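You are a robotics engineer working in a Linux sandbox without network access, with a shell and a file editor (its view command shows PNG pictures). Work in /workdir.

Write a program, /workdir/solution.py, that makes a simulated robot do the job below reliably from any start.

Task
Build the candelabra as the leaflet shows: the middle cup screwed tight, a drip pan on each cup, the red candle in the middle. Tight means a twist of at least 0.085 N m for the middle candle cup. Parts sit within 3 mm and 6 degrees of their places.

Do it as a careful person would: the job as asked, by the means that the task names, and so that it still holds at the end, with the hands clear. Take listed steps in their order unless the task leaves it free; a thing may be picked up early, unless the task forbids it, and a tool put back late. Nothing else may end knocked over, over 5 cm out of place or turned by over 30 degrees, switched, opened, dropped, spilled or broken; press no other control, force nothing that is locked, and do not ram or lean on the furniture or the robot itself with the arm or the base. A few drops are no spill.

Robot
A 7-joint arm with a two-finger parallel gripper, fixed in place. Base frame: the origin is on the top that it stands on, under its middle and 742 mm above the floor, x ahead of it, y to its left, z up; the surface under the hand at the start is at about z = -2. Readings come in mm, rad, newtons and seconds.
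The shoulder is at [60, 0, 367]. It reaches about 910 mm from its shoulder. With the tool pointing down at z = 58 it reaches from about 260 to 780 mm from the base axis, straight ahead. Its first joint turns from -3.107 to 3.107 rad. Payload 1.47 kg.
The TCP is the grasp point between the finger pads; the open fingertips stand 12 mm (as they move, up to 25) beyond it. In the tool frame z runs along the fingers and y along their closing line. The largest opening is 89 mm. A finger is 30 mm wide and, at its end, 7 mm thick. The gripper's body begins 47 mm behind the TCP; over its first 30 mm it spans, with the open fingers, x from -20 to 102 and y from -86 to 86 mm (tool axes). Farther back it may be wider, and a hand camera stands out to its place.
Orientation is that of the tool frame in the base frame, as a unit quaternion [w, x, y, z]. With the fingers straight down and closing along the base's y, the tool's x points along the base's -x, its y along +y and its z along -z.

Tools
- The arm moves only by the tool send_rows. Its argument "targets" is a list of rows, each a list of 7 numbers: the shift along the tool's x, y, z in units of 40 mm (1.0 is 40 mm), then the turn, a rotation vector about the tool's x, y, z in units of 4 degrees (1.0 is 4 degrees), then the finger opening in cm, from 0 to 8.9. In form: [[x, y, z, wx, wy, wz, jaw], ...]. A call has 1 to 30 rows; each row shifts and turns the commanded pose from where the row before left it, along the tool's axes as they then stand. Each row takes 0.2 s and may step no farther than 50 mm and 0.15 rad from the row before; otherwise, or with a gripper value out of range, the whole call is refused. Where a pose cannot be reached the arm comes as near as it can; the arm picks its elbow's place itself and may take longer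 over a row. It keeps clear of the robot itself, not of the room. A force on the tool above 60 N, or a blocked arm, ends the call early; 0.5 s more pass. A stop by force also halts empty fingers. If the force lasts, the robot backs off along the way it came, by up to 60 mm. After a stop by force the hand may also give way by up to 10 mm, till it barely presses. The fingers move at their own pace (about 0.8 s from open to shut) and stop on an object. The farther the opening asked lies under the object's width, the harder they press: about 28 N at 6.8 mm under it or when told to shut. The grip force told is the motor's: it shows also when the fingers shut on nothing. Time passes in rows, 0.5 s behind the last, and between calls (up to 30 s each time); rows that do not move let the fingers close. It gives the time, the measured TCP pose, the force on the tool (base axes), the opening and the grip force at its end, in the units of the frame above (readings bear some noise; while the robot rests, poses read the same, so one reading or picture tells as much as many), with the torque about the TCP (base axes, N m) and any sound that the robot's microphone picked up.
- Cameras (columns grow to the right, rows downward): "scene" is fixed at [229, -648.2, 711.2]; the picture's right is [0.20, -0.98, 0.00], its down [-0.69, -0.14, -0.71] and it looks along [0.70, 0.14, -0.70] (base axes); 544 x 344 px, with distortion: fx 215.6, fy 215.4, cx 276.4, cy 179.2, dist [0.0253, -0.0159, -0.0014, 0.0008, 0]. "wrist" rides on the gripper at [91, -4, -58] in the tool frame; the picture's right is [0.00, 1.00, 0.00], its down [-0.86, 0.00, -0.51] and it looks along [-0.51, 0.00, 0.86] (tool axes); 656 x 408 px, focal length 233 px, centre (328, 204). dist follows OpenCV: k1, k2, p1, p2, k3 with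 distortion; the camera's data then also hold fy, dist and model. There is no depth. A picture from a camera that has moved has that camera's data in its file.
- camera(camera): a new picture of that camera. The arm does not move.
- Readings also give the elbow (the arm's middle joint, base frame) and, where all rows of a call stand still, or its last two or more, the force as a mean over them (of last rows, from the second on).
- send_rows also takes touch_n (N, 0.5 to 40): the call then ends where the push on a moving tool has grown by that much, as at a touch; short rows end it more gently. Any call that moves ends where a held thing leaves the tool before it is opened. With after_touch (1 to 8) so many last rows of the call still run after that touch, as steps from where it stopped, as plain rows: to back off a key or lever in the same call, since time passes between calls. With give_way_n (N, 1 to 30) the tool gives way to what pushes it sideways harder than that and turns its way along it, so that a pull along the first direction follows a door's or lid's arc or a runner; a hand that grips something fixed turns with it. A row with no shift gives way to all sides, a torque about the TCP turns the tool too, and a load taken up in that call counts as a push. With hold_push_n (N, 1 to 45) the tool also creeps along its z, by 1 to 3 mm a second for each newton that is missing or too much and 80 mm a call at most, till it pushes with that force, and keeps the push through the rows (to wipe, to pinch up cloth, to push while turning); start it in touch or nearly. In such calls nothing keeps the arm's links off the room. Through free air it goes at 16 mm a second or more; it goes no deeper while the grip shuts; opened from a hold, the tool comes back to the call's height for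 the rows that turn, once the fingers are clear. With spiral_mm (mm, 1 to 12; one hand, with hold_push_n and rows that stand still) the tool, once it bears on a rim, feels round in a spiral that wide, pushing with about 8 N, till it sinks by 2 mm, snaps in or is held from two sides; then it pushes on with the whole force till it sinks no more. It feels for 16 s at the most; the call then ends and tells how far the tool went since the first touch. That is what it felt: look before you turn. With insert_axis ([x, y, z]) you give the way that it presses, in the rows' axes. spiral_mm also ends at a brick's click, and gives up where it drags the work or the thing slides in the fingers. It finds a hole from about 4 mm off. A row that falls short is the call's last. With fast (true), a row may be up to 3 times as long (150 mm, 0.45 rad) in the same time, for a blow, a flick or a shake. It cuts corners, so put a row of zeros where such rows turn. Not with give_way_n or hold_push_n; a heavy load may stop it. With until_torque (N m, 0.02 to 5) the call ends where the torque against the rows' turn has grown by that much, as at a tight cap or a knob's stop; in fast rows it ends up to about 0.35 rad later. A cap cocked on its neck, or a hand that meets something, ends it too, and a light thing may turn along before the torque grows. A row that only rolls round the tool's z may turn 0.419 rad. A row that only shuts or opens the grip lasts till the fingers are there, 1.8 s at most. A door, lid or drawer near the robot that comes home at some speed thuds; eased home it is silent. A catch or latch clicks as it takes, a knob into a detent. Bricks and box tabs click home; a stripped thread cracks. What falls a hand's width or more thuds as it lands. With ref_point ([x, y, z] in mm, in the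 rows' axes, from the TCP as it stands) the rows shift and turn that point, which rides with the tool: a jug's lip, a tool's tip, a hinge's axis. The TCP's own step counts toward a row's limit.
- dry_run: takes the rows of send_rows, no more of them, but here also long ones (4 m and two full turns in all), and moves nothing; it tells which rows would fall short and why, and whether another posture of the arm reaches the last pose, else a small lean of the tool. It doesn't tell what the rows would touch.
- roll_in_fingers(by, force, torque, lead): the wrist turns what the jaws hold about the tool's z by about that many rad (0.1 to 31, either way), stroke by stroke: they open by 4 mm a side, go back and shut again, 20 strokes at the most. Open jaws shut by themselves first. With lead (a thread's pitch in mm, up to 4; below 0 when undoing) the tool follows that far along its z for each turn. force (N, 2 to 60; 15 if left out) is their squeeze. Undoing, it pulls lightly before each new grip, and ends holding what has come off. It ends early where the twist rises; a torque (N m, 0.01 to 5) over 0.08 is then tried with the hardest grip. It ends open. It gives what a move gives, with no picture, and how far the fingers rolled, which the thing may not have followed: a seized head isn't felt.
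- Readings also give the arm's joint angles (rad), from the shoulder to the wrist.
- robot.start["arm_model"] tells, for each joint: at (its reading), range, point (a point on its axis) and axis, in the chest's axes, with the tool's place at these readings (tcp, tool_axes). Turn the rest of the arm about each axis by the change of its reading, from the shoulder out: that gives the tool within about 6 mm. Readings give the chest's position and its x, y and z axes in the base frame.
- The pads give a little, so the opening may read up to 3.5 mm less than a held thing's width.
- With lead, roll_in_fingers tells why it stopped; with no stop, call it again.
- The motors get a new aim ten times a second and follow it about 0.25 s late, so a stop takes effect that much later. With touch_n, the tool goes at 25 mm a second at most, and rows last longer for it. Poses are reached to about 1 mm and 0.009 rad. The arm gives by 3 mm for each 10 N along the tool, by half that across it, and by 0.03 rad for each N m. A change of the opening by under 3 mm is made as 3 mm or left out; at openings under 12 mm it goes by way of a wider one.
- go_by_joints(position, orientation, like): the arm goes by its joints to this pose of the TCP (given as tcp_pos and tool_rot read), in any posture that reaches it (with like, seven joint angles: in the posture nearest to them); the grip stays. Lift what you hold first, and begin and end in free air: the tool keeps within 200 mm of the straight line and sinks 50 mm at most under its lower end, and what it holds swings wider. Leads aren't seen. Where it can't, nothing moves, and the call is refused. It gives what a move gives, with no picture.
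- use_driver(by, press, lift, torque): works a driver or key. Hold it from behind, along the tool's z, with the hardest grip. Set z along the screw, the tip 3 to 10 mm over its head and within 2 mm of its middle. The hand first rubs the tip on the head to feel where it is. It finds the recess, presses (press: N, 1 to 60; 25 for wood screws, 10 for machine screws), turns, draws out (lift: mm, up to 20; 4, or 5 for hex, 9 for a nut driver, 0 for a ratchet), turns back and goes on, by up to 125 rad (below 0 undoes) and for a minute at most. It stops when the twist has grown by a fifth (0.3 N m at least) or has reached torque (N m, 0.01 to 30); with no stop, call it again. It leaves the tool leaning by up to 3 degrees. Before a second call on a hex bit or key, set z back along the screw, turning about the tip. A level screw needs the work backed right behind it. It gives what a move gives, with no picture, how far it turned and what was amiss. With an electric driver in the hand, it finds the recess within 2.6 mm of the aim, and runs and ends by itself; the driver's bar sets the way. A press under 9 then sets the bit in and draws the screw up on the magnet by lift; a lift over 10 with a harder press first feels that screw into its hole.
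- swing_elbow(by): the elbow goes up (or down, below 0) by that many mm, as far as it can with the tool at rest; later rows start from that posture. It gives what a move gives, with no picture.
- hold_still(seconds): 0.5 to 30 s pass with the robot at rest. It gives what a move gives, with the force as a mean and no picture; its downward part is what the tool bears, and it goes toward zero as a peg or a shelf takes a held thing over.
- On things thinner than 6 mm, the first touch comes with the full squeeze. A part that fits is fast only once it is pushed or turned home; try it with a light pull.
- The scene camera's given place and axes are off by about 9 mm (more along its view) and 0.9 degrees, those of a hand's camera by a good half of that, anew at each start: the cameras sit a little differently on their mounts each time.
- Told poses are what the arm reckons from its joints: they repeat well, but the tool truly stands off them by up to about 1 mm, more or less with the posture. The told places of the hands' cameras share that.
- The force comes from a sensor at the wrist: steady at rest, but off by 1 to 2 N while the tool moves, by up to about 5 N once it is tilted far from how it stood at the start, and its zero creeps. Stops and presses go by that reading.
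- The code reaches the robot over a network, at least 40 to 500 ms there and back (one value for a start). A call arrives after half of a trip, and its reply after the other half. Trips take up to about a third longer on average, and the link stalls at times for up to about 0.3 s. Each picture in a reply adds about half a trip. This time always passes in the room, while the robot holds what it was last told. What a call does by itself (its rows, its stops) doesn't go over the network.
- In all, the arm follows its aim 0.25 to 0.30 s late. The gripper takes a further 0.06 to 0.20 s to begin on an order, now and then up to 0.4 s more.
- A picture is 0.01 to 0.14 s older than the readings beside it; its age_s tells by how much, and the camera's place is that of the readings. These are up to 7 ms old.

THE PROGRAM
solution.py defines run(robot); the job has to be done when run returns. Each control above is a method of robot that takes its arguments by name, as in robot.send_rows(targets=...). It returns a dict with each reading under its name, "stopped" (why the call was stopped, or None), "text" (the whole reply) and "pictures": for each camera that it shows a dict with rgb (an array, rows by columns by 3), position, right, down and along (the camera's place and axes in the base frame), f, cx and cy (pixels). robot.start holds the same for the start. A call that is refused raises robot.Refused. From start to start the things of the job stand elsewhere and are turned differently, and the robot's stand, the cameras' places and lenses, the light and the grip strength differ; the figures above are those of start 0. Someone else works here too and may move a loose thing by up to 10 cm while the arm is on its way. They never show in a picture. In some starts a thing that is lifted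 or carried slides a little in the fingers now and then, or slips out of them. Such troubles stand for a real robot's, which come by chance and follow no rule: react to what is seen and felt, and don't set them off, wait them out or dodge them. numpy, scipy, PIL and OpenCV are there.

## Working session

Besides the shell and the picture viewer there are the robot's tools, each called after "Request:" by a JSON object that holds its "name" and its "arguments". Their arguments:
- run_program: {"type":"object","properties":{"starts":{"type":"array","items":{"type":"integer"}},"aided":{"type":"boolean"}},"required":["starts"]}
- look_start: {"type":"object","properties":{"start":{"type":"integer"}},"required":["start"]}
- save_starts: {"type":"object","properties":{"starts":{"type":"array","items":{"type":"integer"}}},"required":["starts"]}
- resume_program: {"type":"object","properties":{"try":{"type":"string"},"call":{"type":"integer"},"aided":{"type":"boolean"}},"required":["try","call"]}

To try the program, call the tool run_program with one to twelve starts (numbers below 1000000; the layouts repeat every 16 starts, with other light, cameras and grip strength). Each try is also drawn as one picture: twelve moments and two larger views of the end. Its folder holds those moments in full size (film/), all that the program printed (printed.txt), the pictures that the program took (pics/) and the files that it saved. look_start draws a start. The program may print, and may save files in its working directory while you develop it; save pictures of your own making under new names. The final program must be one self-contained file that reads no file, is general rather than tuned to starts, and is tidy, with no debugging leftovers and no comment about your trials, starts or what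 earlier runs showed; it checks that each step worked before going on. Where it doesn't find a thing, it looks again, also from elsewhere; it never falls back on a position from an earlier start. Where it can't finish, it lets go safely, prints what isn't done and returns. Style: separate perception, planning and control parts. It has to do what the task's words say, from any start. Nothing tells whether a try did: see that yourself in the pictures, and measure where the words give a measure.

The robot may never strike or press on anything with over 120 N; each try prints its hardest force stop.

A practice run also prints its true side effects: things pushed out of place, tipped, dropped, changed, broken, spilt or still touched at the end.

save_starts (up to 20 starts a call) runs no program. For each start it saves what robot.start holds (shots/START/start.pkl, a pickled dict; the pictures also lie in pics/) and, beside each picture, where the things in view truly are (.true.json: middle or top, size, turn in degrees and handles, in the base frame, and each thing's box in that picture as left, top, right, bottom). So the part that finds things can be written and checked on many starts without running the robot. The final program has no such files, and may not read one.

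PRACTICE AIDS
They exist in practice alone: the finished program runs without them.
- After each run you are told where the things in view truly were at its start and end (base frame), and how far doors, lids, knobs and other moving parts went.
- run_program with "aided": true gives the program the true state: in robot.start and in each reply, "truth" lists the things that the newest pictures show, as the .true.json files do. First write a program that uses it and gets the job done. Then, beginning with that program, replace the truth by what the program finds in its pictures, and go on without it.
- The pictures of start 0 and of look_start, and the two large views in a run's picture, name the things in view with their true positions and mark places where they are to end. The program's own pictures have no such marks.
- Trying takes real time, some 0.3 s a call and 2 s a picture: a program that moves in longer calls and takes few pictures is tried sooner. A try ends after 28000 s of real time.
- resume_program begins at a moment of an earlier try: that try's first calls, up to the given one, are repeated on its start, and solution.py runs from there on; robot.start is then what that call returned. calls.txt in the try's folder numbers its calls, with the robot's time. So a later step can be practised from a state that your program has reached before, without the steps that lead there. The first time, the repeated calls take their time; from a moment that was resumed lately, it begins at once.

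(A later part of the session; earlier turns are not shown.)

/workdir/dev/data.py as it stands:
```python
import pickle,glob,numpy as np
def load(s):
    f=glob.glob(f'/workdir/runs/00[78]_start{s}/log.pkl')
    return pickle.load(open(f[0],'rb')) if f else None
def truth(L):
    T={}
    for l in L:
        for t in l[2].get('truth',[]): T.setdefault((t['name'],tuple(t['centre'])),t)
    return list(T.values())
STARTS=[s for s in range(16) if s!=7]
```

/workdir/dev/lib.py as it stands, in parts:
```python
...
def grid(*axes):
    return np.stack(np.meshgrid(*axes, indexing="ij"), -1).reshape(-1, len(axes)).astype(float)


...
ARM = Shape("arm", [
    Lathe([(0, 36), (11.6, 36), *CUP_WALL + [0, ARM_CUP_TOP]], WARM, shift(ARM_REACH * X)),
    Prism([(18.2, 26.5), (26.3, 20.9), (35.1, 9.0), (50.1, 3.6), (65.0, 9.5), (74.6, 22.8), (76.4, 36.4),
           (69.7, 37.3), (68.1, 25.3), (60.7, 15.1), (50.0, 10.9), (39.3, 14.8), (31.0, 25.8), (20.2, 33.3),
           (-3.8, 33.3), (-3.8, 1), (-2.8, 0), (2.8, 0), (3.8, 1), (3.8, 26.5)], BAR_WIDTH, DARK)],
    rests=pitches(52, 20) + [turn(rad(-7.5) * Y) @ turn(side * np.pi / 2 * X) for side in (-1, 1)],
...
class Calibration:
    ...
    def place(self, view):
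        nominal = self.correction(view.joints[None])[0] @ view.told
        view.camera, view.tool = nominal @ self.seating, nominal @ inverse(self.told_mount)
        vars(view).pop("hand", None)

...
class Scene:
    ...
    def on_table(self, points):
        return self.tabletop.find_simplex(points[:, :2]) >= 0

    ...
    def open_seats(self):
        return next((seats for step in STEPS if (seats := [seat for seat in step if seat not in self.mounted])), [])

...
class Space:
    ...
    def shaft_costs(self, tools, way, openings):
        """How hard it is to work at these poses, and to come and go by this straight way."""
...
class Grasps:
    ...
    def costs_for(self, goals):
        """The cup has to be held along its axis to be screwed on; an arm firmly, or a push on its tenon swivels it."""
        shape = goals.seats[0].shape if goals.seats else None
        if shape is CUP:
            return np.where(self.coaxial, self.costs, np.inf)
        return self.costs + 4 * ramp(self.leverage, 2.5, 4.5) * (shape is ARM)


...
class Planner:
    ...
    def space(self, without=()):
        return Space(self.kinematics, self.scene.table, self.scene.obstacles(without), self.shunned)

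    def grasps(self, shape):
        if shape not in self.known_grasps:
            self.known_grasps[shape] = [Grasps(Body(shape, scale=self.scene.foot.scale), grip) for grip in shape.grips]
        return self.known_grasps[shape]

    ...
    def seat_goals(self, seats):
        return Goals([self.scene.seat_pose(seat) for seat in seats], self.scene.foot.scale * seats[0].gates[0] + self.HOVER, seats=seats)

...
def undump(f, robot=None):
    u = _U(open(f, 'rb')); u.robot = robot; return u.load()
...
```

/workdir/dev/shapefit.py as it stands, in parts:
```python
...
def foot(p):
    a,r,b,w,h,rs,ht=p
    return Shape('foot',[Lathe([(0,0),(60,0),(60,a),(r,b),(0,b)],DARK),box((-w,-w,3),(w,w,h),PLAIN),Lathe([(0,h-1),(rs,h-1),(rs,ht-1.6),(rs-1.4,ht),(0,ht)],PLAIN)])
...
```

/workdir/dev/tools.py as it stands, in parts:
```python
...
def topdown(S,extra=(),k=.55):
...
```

```bash
cd /workdir && grep -E "SEAT|SETBACK|lower|pick" runs/022_start7/log.txt | cut -c1-170 | head -44; grep -n -B16 "missed the collar" runs/022_start7/log.txt | head -22 | cut -c1-260
```

```text
[66] pick  -> Pick(cost=2.0 grip=[ 0.  0. 22.] at=[ 6.12 -6.12 37.67] z=[-0.35  0.35 -0.87] x=[ 0.61 -0.61 -0.5 ] way=[ 0.  0. 60.] seat)  cpu=1.2
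[91] lower  -> 0.39 at 1.5 N dev=[0.13 0.49] rel=[0.13 0.49] 
[101] SEAT column 2 share=0.76 misfit=0.23 off=[-0.04  0.4   0.39] deg=1.1 | wooden column err=[-1.03 -0.09 -0.19] tilt=1 yaw=-179.0
[110] pick  -> Pick(cost=1.7 grip=[ 0.  0. 19.] at=[-7.26  1.95 32.61] z=[ 0.48 -0.13 -0.87] x=[ 0.84 -0.22  0.5 ] way=[ 0.  0. 60.] seat)  cpu=1.2
[133] lower  -> 64.55 at 1.5 N dev=[ 0.65 -0.27] rel=[ 0.65 -0.27] 
[138] lower  -> 63.92 at 1.5 N dev=[-0.31  0.48] rel=[-0.31  0.48] 
[143] lower  -> 45.01 at 1.5 N dev=[0.05 0.24] rel=[0.05 0.24] 
[144] lower  -> 0.43 at 6.0 N dev=[-0.22  0.06] rel=[-0.22  0.06] 
[156] SEAT hub 2 share=0.89 misfit=0.24 off=[ 0.12  0.07 -0.21] deg=1.1 | brass hub err=[-1.64 -0.58 -1.05] tilt=1 yaw=57.0
[165] pick  -> Pick(cost=1.5 grip=[ 0.  0. 80.] at=[ 0.    0.   91.44] z=[ 0. -0. -1.] x=[1. 0. 0.] way=[ 0.  0. 60.] table)  
[185] lower  -> 1.28 at 1.5 N dev=[ 0.58 -0.22] rel=[166.23 -45.87] 
[197] pick  -> Pick(cost=2.6 grip=[33.   0.  17.6] at=[31.45  0.   26.51] z=[ 0.29 -0.   -0.96] x=[0.96 0.   0.29] way=[ 0.  0. 60.] seat)  cpu=1.5
[222] lower  -> 25.65 at 1.5 N dev=[0.29 0.16] rel=[17.43 -0.09] 
[223] lower  -> -0.54 at 2.8 N dev=[-0.43  0.07] rel=[16.71 -0.18] 
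[234] SEAT first arm 2 share=0.87 misfit=0.32 off=[-0.28  0.07 -0.04] deg=1.5 | candle arm err=[-1.16 -0.32 -0.57] tilt=2 yaw=147.0
[243] pick  -> Pick(cost=3.6 grip=[33.   0.  17.6] at=[32.34 -0.   31.79] z=[ 0.12  0.   -0.99] x=[-0.99 -0.   -0.12] way=[ 0.  0. 60.] seat)  
[268] lower  -> 27.87 at 1.5 N dev=[0.17 0.19] rel=[17.31  0.67] 
[273] lower  -> 28.70 at 1.5 N dev=[0.2  0.62] rel=[17.35  1.09] 
[278] lower  -> 28.81 at 1.5 N dev=[-0.04  0.71] rel=[18.49  1.24] 
[283] lower  -> 28.85 at 1.5 N dev=[-0.07  0.27] rel=[17.74 -0.47] 
[288] lower  -> 27.62 at 1.5 N dev=[-0.38  0.55] rel=[17.41  2.23] 
[289] lower  -> 27.22 at 2.8 N dev=[-0.44  0.63] rel=[17.35  2.31] 
[290] lower  -> 26.92 at 2.8 N dev=[-0.52  0.58] rel=[17.27  2.25] 
[291] lower  -> 26.31 at 2.8 N dev=[-1.1   0.94] rel=[16.69  2.62] 
[292] lower  -> 25.73 at 2.8 N dev=[-0.58  0.59] rel=[17.2   2.26] 
[293] lower  -> 25.39 at 2.8 N dev=[-0.56  0.74] rel=[17.23  2.41] 
[294] lower  -> -2.44 at 2.8 N dev=[-0.85  0.62] rel=[16.94  2.3 ] 
[305] SEAT second arm 2 None
[308] SEAT second arm 3 None
[311] SEAT second arm 4 None
[311] confirm SETBACK the second arm does not sit in its place
[332] pick  -> Pick(cost=7.5 grip=[73.  0. 50.] at=[63.17  0.   60.43] z=[ 0.5  -0.   -0.87] x=[0.87 0.   0.5 ] way=[ 0.  0. 60.] seat)  cpu=1.5
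[332] pick  -> Pick(cost=2.0 grip=[14.   0.  29.9] at=[ 7.72  0.   36.45] z=[ 0.77 -0.   -0.64] x=[0.64 0.   0.77] way=[ 0.  0. 60.] table)  
[352] lower  -> -0.04 at 1.5 N dev=[0.   0.75] rel=[  39.08 -129.88] 
[364] pick  -> Pick(cost=6.9 grip=[73.  0. 50.] at=[63.84  0.   65.13] z=[ 0.64 -0.   -0.77] x=[0.77 0.   0.64] way=[ 0.  0. 60.] seat)  cpu=1.5
[364] pick  -> Pick(cost=1.4 grip=[14.   0.  29.9] at=[ 7.72  0.   36.45] z=[ 0.77 -0.   -0.64] x=[0.64 0.   0.77] way=[ 0.  0. 60.] table)  
[384] lower  -> 0.24 at 1.5 N dev=[-0.09  0.38] rel=[  38.98 -130.26] 
[396] pick  -> Pick(cost=6.9 grip=[73.  0. 50.] at=[63.84  0.   65.13] z=[ 0.64 -0.   -0.77] x=[0.77 0.   0.64] way=[ 0.  0. 60.] seat)  cpu=1.5
[420] lower  -> 20.51 at 1.5 N dev=[0.36 0.35] rel=[18.27  0.58] 
[421] lower  -> -5.23 at 6.0 N dev=[1.87 1.36] rel=[19.78  1.59] 
[431] SEAT third arm 2 share=0.82 misfit=0.32 off=[-0.2   0.07 -0.41] deg=1.5 | candle arm err=[-1.35  0.21 -0.64] tilt=1 yaw=-33.0
[440] pick  -> Pick(cost=3.2 grip=[33.   0.  17.6] at=[29.99  0.   31.29] z=[ 0.29 -0.   -0.96] x=[0.96 0.   0.29] way=[ 0.  0. 70.] seat)  
[464] lower  -> 22.01 at 1.5 N dev=[-0.12  0.18] rel=[17.18  0.57] 
[465] lower  -> -0.43 at 2.8 N dev=[-0.89  0.52] rel=[17.    0.95] 
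879-[556] view 124
880-[556] update [<collar [587.75 -94.12   6.28] s=1.031 tilt=0.2 yaw=122.9 | flanged wooden collar err=[-1.25 -0.12 -0.72] tilt=0 yaw=-115.0> [v123 v124] ~] -> <collar [587.47 -94.05   6.12] s=1.031 tilt=0.3 yaw=122.9 | flanged wooden collar err=[-1.53 -0.05 
881-[556] pick  -> Pick(cost=1.1 grip=[ 0.  0. 22.] at=[-0.    0.   40.46] z=[ 0. -0. -1.] x=[0.5  0.87 0.  ] way=[ 0.  0. 60.] seat)  
882-[557]     send n=1 sum=[ 0.  0. -0.]  t=927 p=[565.1 -66.6 112.3] F=[ 0.4 -0.5  1.1] w=43.6   
883-[558]     go_b dq=0.01 dp=0.2 t=928 p=[565.6 -66.5 177.1] F=[ 0.4 -0.4  1.2] w=43.6   
884-[559]     go_b dq=0.01 dp=0.8 t=930 p=[587.4 -94.1 166.9] F=[ 0.1 -0.2  1. ] w=43.6   
885-[560]     send n=12 sum=[ 0.22  1.11 74.45] {'touch_n': 4.0} t=935 p=[588.5 -94.4  93.1] F=[-0.1 -0.4  1. ] w=43.6   
886-[561]     hold  t=936 p=[588.5 -94.4  93.1] F=[-0.2 -0.4  0.9] w=43.6   
887-[562] view 125
888-[563]     send n=8 sum=[ 0.13  0.01 30.18] {'touch_n': 4.0} t=939 p=[588.8 -94.5  62.7] F=[-0.5 -0.5  1. ] w=43.6   
889-[564]     hold  t=940 p=[588.7 -94.5  63. ] F=[-0.4 -0.4  1.1] w=43.6   
890-[565] view 126
891-[566]     send n=8 sum=[ 0.1  -0.01 30.09] {'touch_n': 4.0} t=942 p=[588.6 -94.8  33.2] F=[-0.3 -0.5  0.9] w=43.6   
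892-[567]     send n=1 sum=[ 0.  0. -0.]  t=944 p=[588.5 -94.8  33.2] F=[-0.4 -0.4  1.1] w=30.8   
893-[568]     send n=1 sum=[ 0.  0. -0.]  t=945 p=[588.5 -94.8  33.2] F=[-0.4 -0.3  1. ] w=43.9   
894-[569]     send n=6 sum=[ -0.18   0.01 -59.99]  t=947 p=[588.8 -94.9  92.8] F=[-0.3 -0.7  1.3] w=43.9   
895:[569] grasp SETBACK the fingers missed the collar
896:[569] fetch SETBACK the fingers missed the collar
--
926-[592] view 132
927-[592] update [<collar [587.49 -94.28   6.29] s=1.031 tilt=0.1 yaw=-10.1 | flanged wooden collar err=[-1.51 -0.28 -0.71] tilt=0 yaw=-115.0> [v131 v132] ~] -> <collar [587.7  -94.39   6.39] s=1.031 tilt=0.2 yaw=-10.1 | flanged wooden collar err=[-1.3  -0.39 
928-[592] pick  -> Pick(cost=1.2 grip=[ 0.  0. 22.] at=[ 0.    0.   40.46] z=[-0. -0. -1.] x=[ 0.26 -0.97  0.  ] way=[ 0.  0. 60.] seat)  
```

```bash
cd /workdir && grep -E "SEAT|SETBACK|lower|pick" runs/022_start0/log.txt | cut -c1-150 | head -40; grep -B12 -m1 "no way to take" runs/022_start0/log.txt | grep -E "update|view" | cut -c1-300; grep  "update.*collar" runs/022_start7/log.txt | head -2
```

```text
[67] fetch SETBACK a part is not where it was
[96] pick  -> Pick(cost=2.1 grip=[ 0.  0. 22.] at=[-7.39 -4.27 39.3 ] z=[ 0.43  0.25 -0.87] x=[0.75 0.43 0.5 ] way=[ 0.  0. 60.] seat)  
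[121] lower  -> 37.49 at 1.5 N dev=[-0.25  0.05] rel=[-0.25  0.05] 
[122] lower  -> 0.70 at 6.0 N dev=[-0.27 -0.12] rel=[-0.27 -0.12] 
[135] SEAT column 2 share=0.71 misfit=0.21 off=[-0.38 -0.21 -0.05] deg=1.0 | wooden column err=[0.07 0.21 0.18] tilt=1 yaw=-59.0
[145] pick  -> Pick(cost=1.9 grip=[ 0.  0. 19.] at=[ 6.17  3.56 33.52] z=[-0.43 -0.25 -0.87] x=[-0.75 -0.43  0.5 ] way=[ 0.  0. 60.] seat)  cpu=1.4
[168] lower  -> 69.98 at 1.5 N dev=[ 0.33 -0.15] rel=[ 0.33 -0.15] 
[173] lower  -> 68.90 at 1.5 N dev=[-0.09 -0.54] rel=[-0.09 -0.54] 
[178] lower  -> 69.84 at 1.5 N dev=[ 0.11 -0.62] rel=[ 0.11 -0.62] 
[183] lower  -> 69.50 at 1.5 N dev=[ 0.   -0.23] rel=[ 0.   -0.23] 
[188] lower  -> 69.99 at 1.5 N dev=[-0.03  0.2 ] rel=[-0.03  0.2 ] 
[193] lower  -> 70.40 at 1.5 N dev=[ 0.52 -0.16] rel=[ 0.52 -0.16] 
[198] lower  -> 70.16 at 1.5 N dev=[ 0.1  -0.45] rel=[ 0.1  -0.45] 
[203] lower  -> 69.39 at 1.5 N dev=[-0.3  -0.29] rel=[-0.3  -0.29] 
[208] lower  -> 72.55 at 1.5 N dev=[-0.02 -0.22] rel=[ 1.38 -0.22] 
[213] lower  -> 76.85 at 1.5 N dev=[ 0.7  -0.06] rel=[ 1.4  -1.28] 
[215] lower  -> 0.79 at 6.0 N dev=[0.48 1.13] rel=[ 1.18 -0.09] 
[228] SEAT hub 2 share=0.87 misfit=0.30 off=[-0.19  0.13 -0.32] deg=1.4 | brass hub err=[-0.24  0.2  -0.44] tilt=2 yaw=8.0
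[238] pick  -> Pick(cost=4.8 grip=[ 0.  0. 10.] at=[ 7.21  0.   30.74] z=[ 0.17 -0.   -0.98] x=[0.98 0.   0.17] way=[ 0.  0. 60.] table)  
[258] lower  -> 0.72 at 1.5 N dev=[ 0.93 -0.51] rel=[204.76 292.24] 
[270] pick  -> Pick(cost=9.8 grip=[73.  0. 50.] at=[69.55 -3.17 69.75] z=[ 0.84  0.22 -0.5 ] x=[0.48 0.13 0.87] way=[ 0.  0. 60.] seat)  cpu=2.8
[298] lower  -> 0.71 at 1.5 N dev=[-0.04 -0.01] rel=[18.47 -0.44] 
[311] SEAT second arm 2 share=0.83 misfit=0.29 off=[-0.21 -0.22 -0.18] deg=1.4 | candle arm err=[0.37 0.17 1.47] tilt=2 yaw=-82.0
[321] pick  -> Pick(cost=8.9 grip=[73.  0. 50.] at=[68.04 -7.7  68.68] z=[ 0.66  0.38 -0.64] x=[0.56 0.32 0.77] way=[ 0.  0. 60.] seat)  
[345] lower  -> 29.83 at 1.5 N dev=[-1.2  -0.16] rel=[17.72 -0.05] 
[350] lower  -> 28.63 at 1.5 N dev=[-0.58  0.39] rel=[18.32  0.47] 
[351] lower  -> 0.31 at 2.8 N dev=[-0.95  0.81] rel=[18.48  0.63] 
[365] SEAT third arm 2 share=0.82 misfit=0.36 off=[-0.22  0.02 -0.46] deg=1.7 | candle arm err=[-0.12  0.44  1.25] tilt=2 yaw=8.0
[375] pick  -> None  
[375] fetch SETBACK there is no way to take the arm
[385] pick  -> None  
[385] fetch SETBACK there is no way to take the arm
[395] pick  -> Pick(cost=7.5 grip=[73.  0. 50.] at=[68.36  3.49 67.07] z=[ 0.74 -0.2  -0.64] x=[ 0.62 -0.17  0.77] way=[ 0.  0. 60.] seat)  
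[419] lower  -> 0.64 at 1.5 N dev=[-0.73  0.09] rel=[18.45  0.48] 
[433] SEAT fourth arm 2 share=0.83 misfit=0.55 off=[ 0.14  0.16 -1.3 ] deg=1.3 | candle arm err=[-0.43  0.62  0.91] tilt=1 yaw=98.0
[443] pick  -> None  
[443] fetch SETBACK there is no way to take the arm
[453] pick  -> None  
[453] fetch SETBACK there is no way to take the arm
[463] pick  -> None  
[370] view 79
[370] update [<arm [ 316.74 -329.78    7.71] s=1.115 tilt=89.4 yaw=-24.6 | candle arm err=[ 0.74  0.22 -1.29] tilt=90 yaw=-24.0> [v79] ~] -> <arm [ 316.3  -329.76    8.32] s=1.115 tilt=89.7 yaw=-25.1 | candle arm err=[ 0.3   0.24 -0.68] tilt=90 yaw=-24.0>  
[375] view 80
[375] update [<arm [ 316.3  -329.76    8.32] s=1.115 tilt=89.7 yaw=-25.1 | candle arm err=[ 0.3   0.24 -0.68] tilt=90 yaw=-24.0> [v79 v80] ~] -> <arm [ 316.42 -329.74    8.28] s=1.115 tilt=90.5 yaw=-24.9 | candle arm err=[ 0.42  0.26 -0.72] tilt=90 yaw=-24.0>  
[551] update [<collar [587.38 -94.07   6.74] s=1.031 tilt=0.3 yaw=122.9 | flanged wooden collar err=[-1.62 -0.07 -0.26] tilt=0 yaw=-115.0> [v123] ~] -> <collar [587.75 -94.12   6.28] s=1.031 tilt=0.2 yaw=122.9 | flanged wooden collar err=[-1.25 -0.12 -0.72] tilt=0 yaw=-115.0>  
[556] update [<collar [587.75 -94.12   6.28] s=1.031 tilt=0.2 yaw=122.9 | flanged wooden collar err=[-1.25 -0.12 -0.72] tilt=0 yaw=-115.0> [v123 v124] ~] -> <collar [587.47 -94.05   6.12] s=1.031 tilt=0.3 yaw=122.9 | flanged wooden collar err=[-1.53 -0.05 -0.88] tilt=0 yaw=-115.0>  
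```

```bash
cd /workdir && grep -E "pick|send n=1 |SETBACK" runs/022_start7/log.txt | awk -F'[][]' '$2>555' | grep -v "fetch SET" | sed -E 's/send n=1 sum=.*w=/w=/; s/Pick\(//; s/ x=.*//' | cut -c1-110 | tr -s ' ' | tr '\n' ' ' | sed 's/\[[0-9]*\] pick/\npick/g' | sed -E 's/\[[0-9]+\] //g' | cut -c1-190 | head -24; grep -E "pick|send n=1 " runs/012_start11/log.txt | awk -F'[][]' '$2>290 && $2<312' | cut -c1-150; grep -E "^\[(25[0-9]|26[0-9]|27[0-9]|28[0-9]|29[0-9])\] hold 0" runs/022_start7/log.txt | cut -c1-190;  grep -E "^\[(281|296|302)\] view" runs/022_start7/log.txt
```

```text
pick -> cost=1.1 grip=[ 0. 0. 22.] at=[-0. 0. 40.46] z=[ 0. -0. -1.] w=43.6  w=30.8  w=43.9  grasp SETBACK the fingers missed the collar 
pick -> cost=1.2 grip=[ 0. 0. 22.] at=[ 0. 0. 40.46] z=[-0. -0. -1.] w=43.9  w=32.0  w=43.9  grasp SETBACK the fingers missed the collar 
pick -> cost=1.7 grip=[ 0. 0. 22.] at=[-4.24 -4.24 40.46] z=[-0. 0. -1.] w=43.9  w=32.0  w=43.9  grasp SETBACK the fingers missed the collar 
pick -> cost=1.8 grip=[ 0. 0. 22.] at=[ 3. -5.2 40.46] z=[ 0. 0. -1.] w=43.9  grasp SETBACK the collar was moved 
pick -> cost=1.1 grip=[ 0. 0. 22.] at=[ 0. 0. 40.46] z=[ 0. -0. -1.] w=43.9  w=31.7  w=43.6  grasp SETBACK the fingers missed the collar 
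pick -> cost=1.3 grip=[ 0. 0. 22.] at=[-0. -0. 40.46] z=[ 0. 0. -1.] w=43.6  w=31.1  w=43.6  grasp SETBACK the fingers missed the collar 
pick -> cost=1.4 grip=[ 0. 0. 22.] at=[ 0. -0. 40.46] z=[-0. 0. -1.] w=43.6  w=31.7  w=43.6  grasp SETBACK the fingers missed the collar 
pick -> cost=1.4 grip=[ 0. 0. 22.] at=[-0. 0. 40.46] z=[ 0. -0. -1.] w=43.6  w=32.0  w=43.9  grasp SETBACK the fingers missed the collar 
pick -> cost=1.8 grip=[ 0. 0. 22.] at=[ 0. -0. 40.46] z=[-0. 0. -1.] w=43.9  w=31.1  w=43.2  grasp SETBACK the fingers missed the collar 
pick -> cost=2.4 grip=[ 0. 0. 22.] at=[ 0. 0. 40.46] z=[-0. -0. -1.] w=43.2  w=32.4  w=43.2  grasp SETBACK the fingers missed the collar 
pick -> cost=2.9 grip=[ 0. 0. 22.] at=[-6.29 -6.29 38.08] z=[ 0.35 0.35 -0.87] w=43.2  w=30.8  w=43.9  grasp SETBACK the fingers missed the collar 
pick -> cost=3.2 grip=[ 0. 0. 22.] at=[ 4.45 -7.7 38.08] z=[-0.25 0.43 -0.87] w=43.9  w=30.1  grasp SETBACK the collar left the fingers 
pick -> cost=3.0 grip=[ 0. 0. 22.] at=[ 5.27 3.04 39.39] z=[-0.3 -0.17 -0.94] w=43.9  w=30.4  grasp SETBACK the collar left the fingers 
pick -> cost=3.1 grip=[ 0. 0. 22.] at=[ 5.27 3.04 39.39] z=[-0.3 -0.17 -0.94] w=43.9  w=30.8  w=43.6  grasp SETBACK the fingers missed the collar 
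pick -> cost=3.1 grip=[ 0. 0. 22.] at=[ 4.45 -7.7 38.08] z=[-0.25 0.43 -0.87] w=43.6  w=30.4  grasp SETBACK the collar left the fingers 
pick -> cost=2.9 grip=[ 0. 0. 22.] at=[ 4.45 -7.7 38.08] z=[-0.25 0.43 -0.87] w=43.6  w=29.2  grasp SETBACK the collar left the fingers 
pick -> cost=2.4 grip=[ 0. 0. 22.] at=[-5.2 3. 40.46] z=[ 0. 0. -1.] w=43.6  w=31.7  w=43.6  grasp SETBACK the fingers missed the collar 
pick -> cost=2.4 grip=[ 0. 0. 22.] at=[ 0. -0. 40.46] z=[-0. 0. -1.] w=43.6  w=32.0  w=43.6  grasp SETBACK the fingers missed the collar 
pick -> cost=2.8 grip=[ 0. 0. 22.] at=[-4.24 4.24 40.46] z=[-0. -0. -1.] w=43.6  w=30.8  w=43.2  grasp SETBACK the fingers missed the collar 
pick -> cost=3.0 grip=[ 0. 0. 22.] at=[ 2.3 -8.59 38.08] z=[-0.13 0.48 -0.87] w=43.2  w=31.7  w=43.6  grasp SETBACK the fingers missed the collar 
pick -> cost=3.7 grip=[ 0. 0. 22.] at=[-7.7 -4.45 38.08] z=[ 0.43 0.25 -0.87] w=43.6  w=30.1  grasp SETBACK the collar left the fingers 
pick -> cost=3.0 grip=[ 0. 0. 22.] at=[-0. 3.09 40.19] z=[ 0. -0.17 -0.98] w=43.6  w=32.0  w=43.9  grasp SETBACK the fingers missed the collar 
pick -> cost=3.6 grip=[ 0. 0. 22.] at=[ 7.7 4.45 38.08] z=[-0.43 -0.25 -0.87] w=43.9  w=30.1  grasp SETBACK the collar left the fingers 
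[296] pick  -> Pick(cost=0.8 grip=[ 0.  0. 22.] z=[ 0. -0. -1.] x=[1. 0. 0.] way=[ 0.  0. 60.] seat)  
[297]     send n=1 sum=[-0.  0. -0.]  t=477 p=[ 518.8 -285.7   99.3] F=[-0.6  0.   0.8] w=44.0   
[305]     send n=1 sum=[ 0.  0. -0.]  t=488 p=[ 499.2 -297.    40.1] F=[-0.6 -0.4  1. ] w=30.8   
[258] hold 0.78 moved [ 0.51 -0.04 -0.53] deg [-0.    0.1  -0.02] <arm [ 290.38 -115.91   93.11] s=1.031 tilt=3.0 yaw=-129.0 | candle arm err=[-0.62  1.09  0.11] tilt=2 yaw=-129.0>
[263] hold 0.80 moved [ 0.16 -0.01 -0.18] deg [-0.    0.03  0.  ] <arm [354.26  35.29 163.16] s=1.031 tilt=1.2 yaw=-123.1 | candle arm err=[-0.74  0.29  0.16] tilt=1 yaw=-123.0>
[266] hold 0.76 moved [ 0.05 -0.05 -0.01] deg [-0.01  0.05 -0.04] <arm [354.09  35.84 117.63] s=1.031 tilt=1.2 yaw=-123.0 | candle arm err=[-0.91 -0.16 -0.37] tilt=1 yaw=-123.0>
[271] hold 0.73 moved [ 0.07 -0.03 -0.15] deg [-0.02  0.22 -0.04] <arm [354.35  35.53 111.41] s=1.031 tilt=1.4 yaw=-123.0 | candle arm err=[-0.65  0.53  0.41] tilt=1 yaw=-123.0>
[276] hold 0.74 moved [ 0.05 -0.01 -0.09] deg [-0.01  0.09 -0.02] <arm [354.49  35.59 112.1 ] s=1.031 tilt=1.2 yaw=-123.4 | candle arm err=[-0.51  0.59  0.1 ] tilt=1 yaw=-124.0>
[281] hold 0.73 moved [ 0.04 -0.02 -0.21] deg [-0.01  0.24 -0.02] <arm [353.64  34.22 112.79] s=1.031 tilt=1.4 yaw=-123.4 | candle arm err=[-0.36  0.22 -0.21] tilt=1 yaw=-124.0>
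[286] hold 0.81 moved [ 0.03 -0.04 -0.23] deg [-0.03  0.26 -0.04] <arm [352.78  35.76 113.  ] s=1.031 tilt=1.6 yaw=-123.4 | candle arm err=[-1.22  0.76  0.  ] tilt=1 yaw=-124.0>
[296] hold 0.00 moved [ 0. -0. -0.] deg [-0. -0. -0.] <arm [354.64  35.73  78.45] s=1.031 tilt=3.2 yaw=-123.3 | candle arm err=[ 5.64 11.73 13.45] tilt=54 yaw=-119.0>
[281] view 65
[296] view 67
[302] view 68
```

```bash
cd /workdir && python3 dev/vv.py 022_start7:65,67 && python3 -c "
import cv2;i=cv2.imread('dev/a.png');cv2.imwrite('dev/a.png',cv2.resize(i,None,fx=.8,fy=.8,interpolation=cv2.INTER_AREA))"; grep -E "^\[(268|273|278|283|28[89]|29[0-4])\] +send" runs/022_start7/log.txt | sed -E 's/send n=[0-9]+ sum=\[[^]]*\]//' | cut -c1-120
```

```text
[268]      {'touch_n': 1.5} t=459 p=[360.6  44.1 110.2] F=[ 0.4  0.2 -0.2] w=7.9 stopped in row 7: TOUCH's line, as far 
[273]      {'touch_n': 1.5} t=465 p=[360.5  44.1 111.2] F=[ 0.3 -0.4 -0.9] w=7.9 stopped in row 7: TOUCH's line, as far 
[278]      {'touch_n': 1.5} t=471 p=[360.1  43.  111.2] F=[ 0.6 -0.2  0.2] w=7.9 stopped in row 6: TOUCH's line, as far 
[283]      {'touch_n': 1.5} t=477 p=[359.2  44.3 111.1] F=[ 0.7 -0.7 -0.3] w=7.9 stopped in row 8: TOUCH's line, as far 
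[288]      {'touch_n': 1.5} t=483 p=[361.5  43.5 110. ] F=[ 0.1 -0.6 -0.4] w=7.9 stopped in row 10: TOUCH's line, as far
[289]      {'touch_n': 2.8} t=485 p=[361.6  43.5 109.6] F=[ 0.1 -0.4 -0.1] w=7.9 stopped in row 4: TOUCH's line, as far 
[290]      {'touch_n': 2.8} t=486 p=[361.6  43.6 109.3] F=[ 0.2 -0.1 -0.9] w=7.9 stopped in row 5: TOUCH's line, as far 
[291]      {'touch_n': 2.8} t=488 p=[362.2  43.8 108.6] F=[ 0.1 -0.3  0.6] w=7.9 stopped in row 5: TOUCH's line, as far 
[292]      {'touch_n': 2.8} t=490 p=[361.1  42.8 107. ] F=[-0.2 -0.2  0.6] w=7.9 stopped in row 5: TOUCH's line, as far 
[293]      {'touch_n': 2.8} t=491 p=[362.3  44.5 108.9] F=[ 0.  -0.7 -0.7] w=7.9 stopped in row 5: TOUCH's line, as far 
[294]      {'touch_n': 2.8} t=497 p=[361.   44.3  79.8] F=[ 0.3 -0.2 -0.7] w=7.9 stopped in row 24: TOUCH's line, as far
```

View /workdir/dev/a.png

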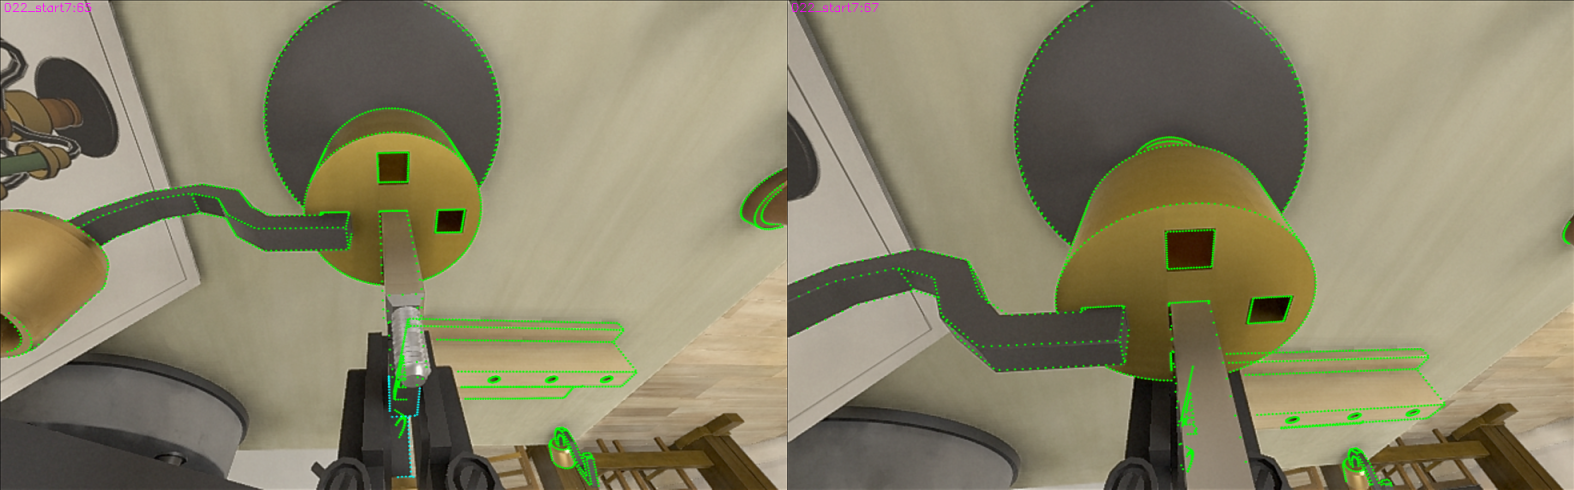

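```bash
cd /workdir
cat > dev/t16.py <<'E'
from tools import *
import glob
for run,call in (('022_start0',262),('022_start7',187)):
    f=min(glob.glob(f'/workdir/runs/{run}/v/state*.pkl'),key=lambda f:abs(int(f.split('state')[1][:-4])-call));b=undump(f);P,S=b.planner,b.scene
    goals=P.seat_goals(S.open_seats());sp=P.space();rows=[]
    for g in P.grasps(ARM):
        c=g.costs_for(goals)
        if not len(c) or g.grip.round: continue
        k=np.argsort(c)[:150]
        put=sp.shaft_costs(goals.poses[None]@g.poses[k],goals.height*Z,g.openings)
        for i,p in zip(k,put):
            if np.isfinite(p.min()) and g.poses[i,0,0,0]>0: rows.append((c[i]+p.min(),c[i],g.leverage[i],p,g.grip.place[:3,3],g.poses[i,0,:3,3],g.poses[i,0,:3,2]))
    for r in sorted(rows,key=lambda r:r[0])[:6]: print('%.1f %.1f lev %.1f'%r[:3],*r[3:])
    print(len(rows))
    if run=='022_start0':
        G=S.foot.position+grid(np.arange(-500,500,10),np.arange(-500,500,10),[0]);im=topdown(S,[G[S.on_table(G)]])
        sc=cv2.resize(cv2.imread('/workdir/start0/pics/000_scene.png'),(1131,715));cv2.imwrite('/workdir/dev/a.png',np.hstack([im,sc]))
E
timeout 200 python3 dev/t16.py
```

```text
1.3 1.0 lev 2.9 [0.34 0.24 0.23 0.31] [33.   0.  17.6] [35.72  0.   28.34] [ 0.12 -0.   -0.99]
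1.4 0.6 lev 2.7 [1.27 0.84 0.91 1.31] [33.   0.  17.6] [34.22  0.   28.02] [ 0.29 -0.   -0.96]
1.6 0.5 lev 2.5 [1.26 1.17 1.16 1.24] [33.   0.  17.6] [29.77  0.   27.61] [ 0.12 -0.   -0.99]
1.7 1.4 lev 3.0 [0.34 0.24 0.24 0.31] [33.   0.  17.6] [35.11  0.   33.3 ] [ 0.12 -0.   -0.99]
1.9 0.7 lev 2.5 [1.27 1.17 1.16 1.24] [33.   0.  17.6] [29.16  0.   32.57] [ 0.12 -0.   -0.99]
1.9 1.0 lev 2.8 [1.46 0.9  1.   1.57] [33.   0.  17.6] [32.76  0.   32.8 ] [ 0.29 -0.   -0.96]
37Traceback (most recent call last):
  File "/workdir/dev/t16.py", line 16, in <module>
    G=S.foot.position+grid(np.arange(-500,500,10),np.arange(-500,500,10),[0]);im=topdown(S,[G[S.on_table(G)]])
                                                                                 ~~~~~~~^^^^^^^^^^^^^^^^^^^^^^
  File "/workdir/dev/tools.py", line 51, in topdown
    for c in S.clutter: pts(c.tree.data,(0,0,255))
                            ^^^^^^
AttributeError: 'Body' object has no attribute 'tree'
```

View /workdir/dev/a.png

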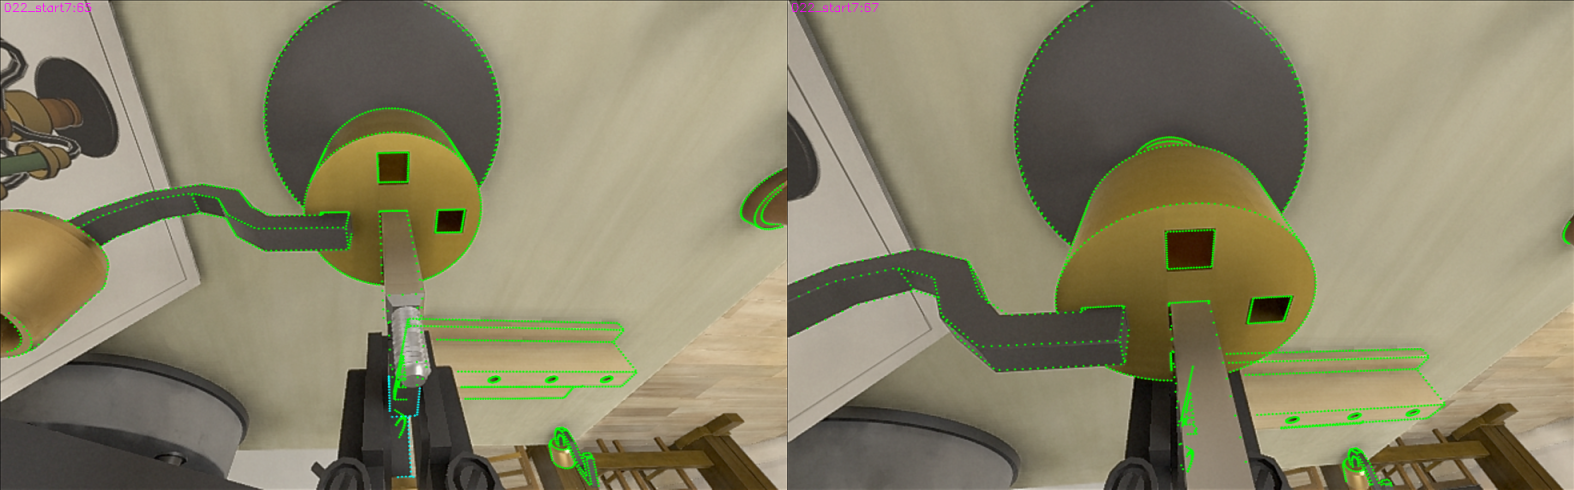

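```bash
cd /workdir && wc -l src/*.py && cat dev/build.sh && ls runs | tail -20
```

```text
   122 src/10_geometry.py
   286 src/20_solids.py
   125 src/22_parts.py
    30 src/24_leaflet.py
   198 src/30_view.py
    98 src/32_calibration.py
   304 src/34_search.py
   170 src/36_scene.py
    45 src/38_hold.py
   111 src/40_kinematics.py
   147 src/42_space.py
   227 src/44_grasps.py
   151 src/50_manipulator.py
   162 src/52_observer.py
   175 src/54_handler.py
   107 src/56_builder.py
  2458 total
#!/bin/bash
# usage: build.sh out [extra files]
out=$1; shift
cd /workdir; python3 - "$out" src/*.py "$@" <<'P'
import sys
open(sys.argv[1],'w').write('\n\n'.join(open(f).read() for f in sys.argv[2:]).replace('"""\n\n\nimport','"""\nimport'))
P
008_start8
008_start9
009_start12
010_start3
010_start7
011_start3
012_start11
012_start3
012_start7
013_start11
014_start11
015_start11
016_start11
017_start7
018_start7
019_start7
020_start7
021_start11
022_start0
022_start7
```

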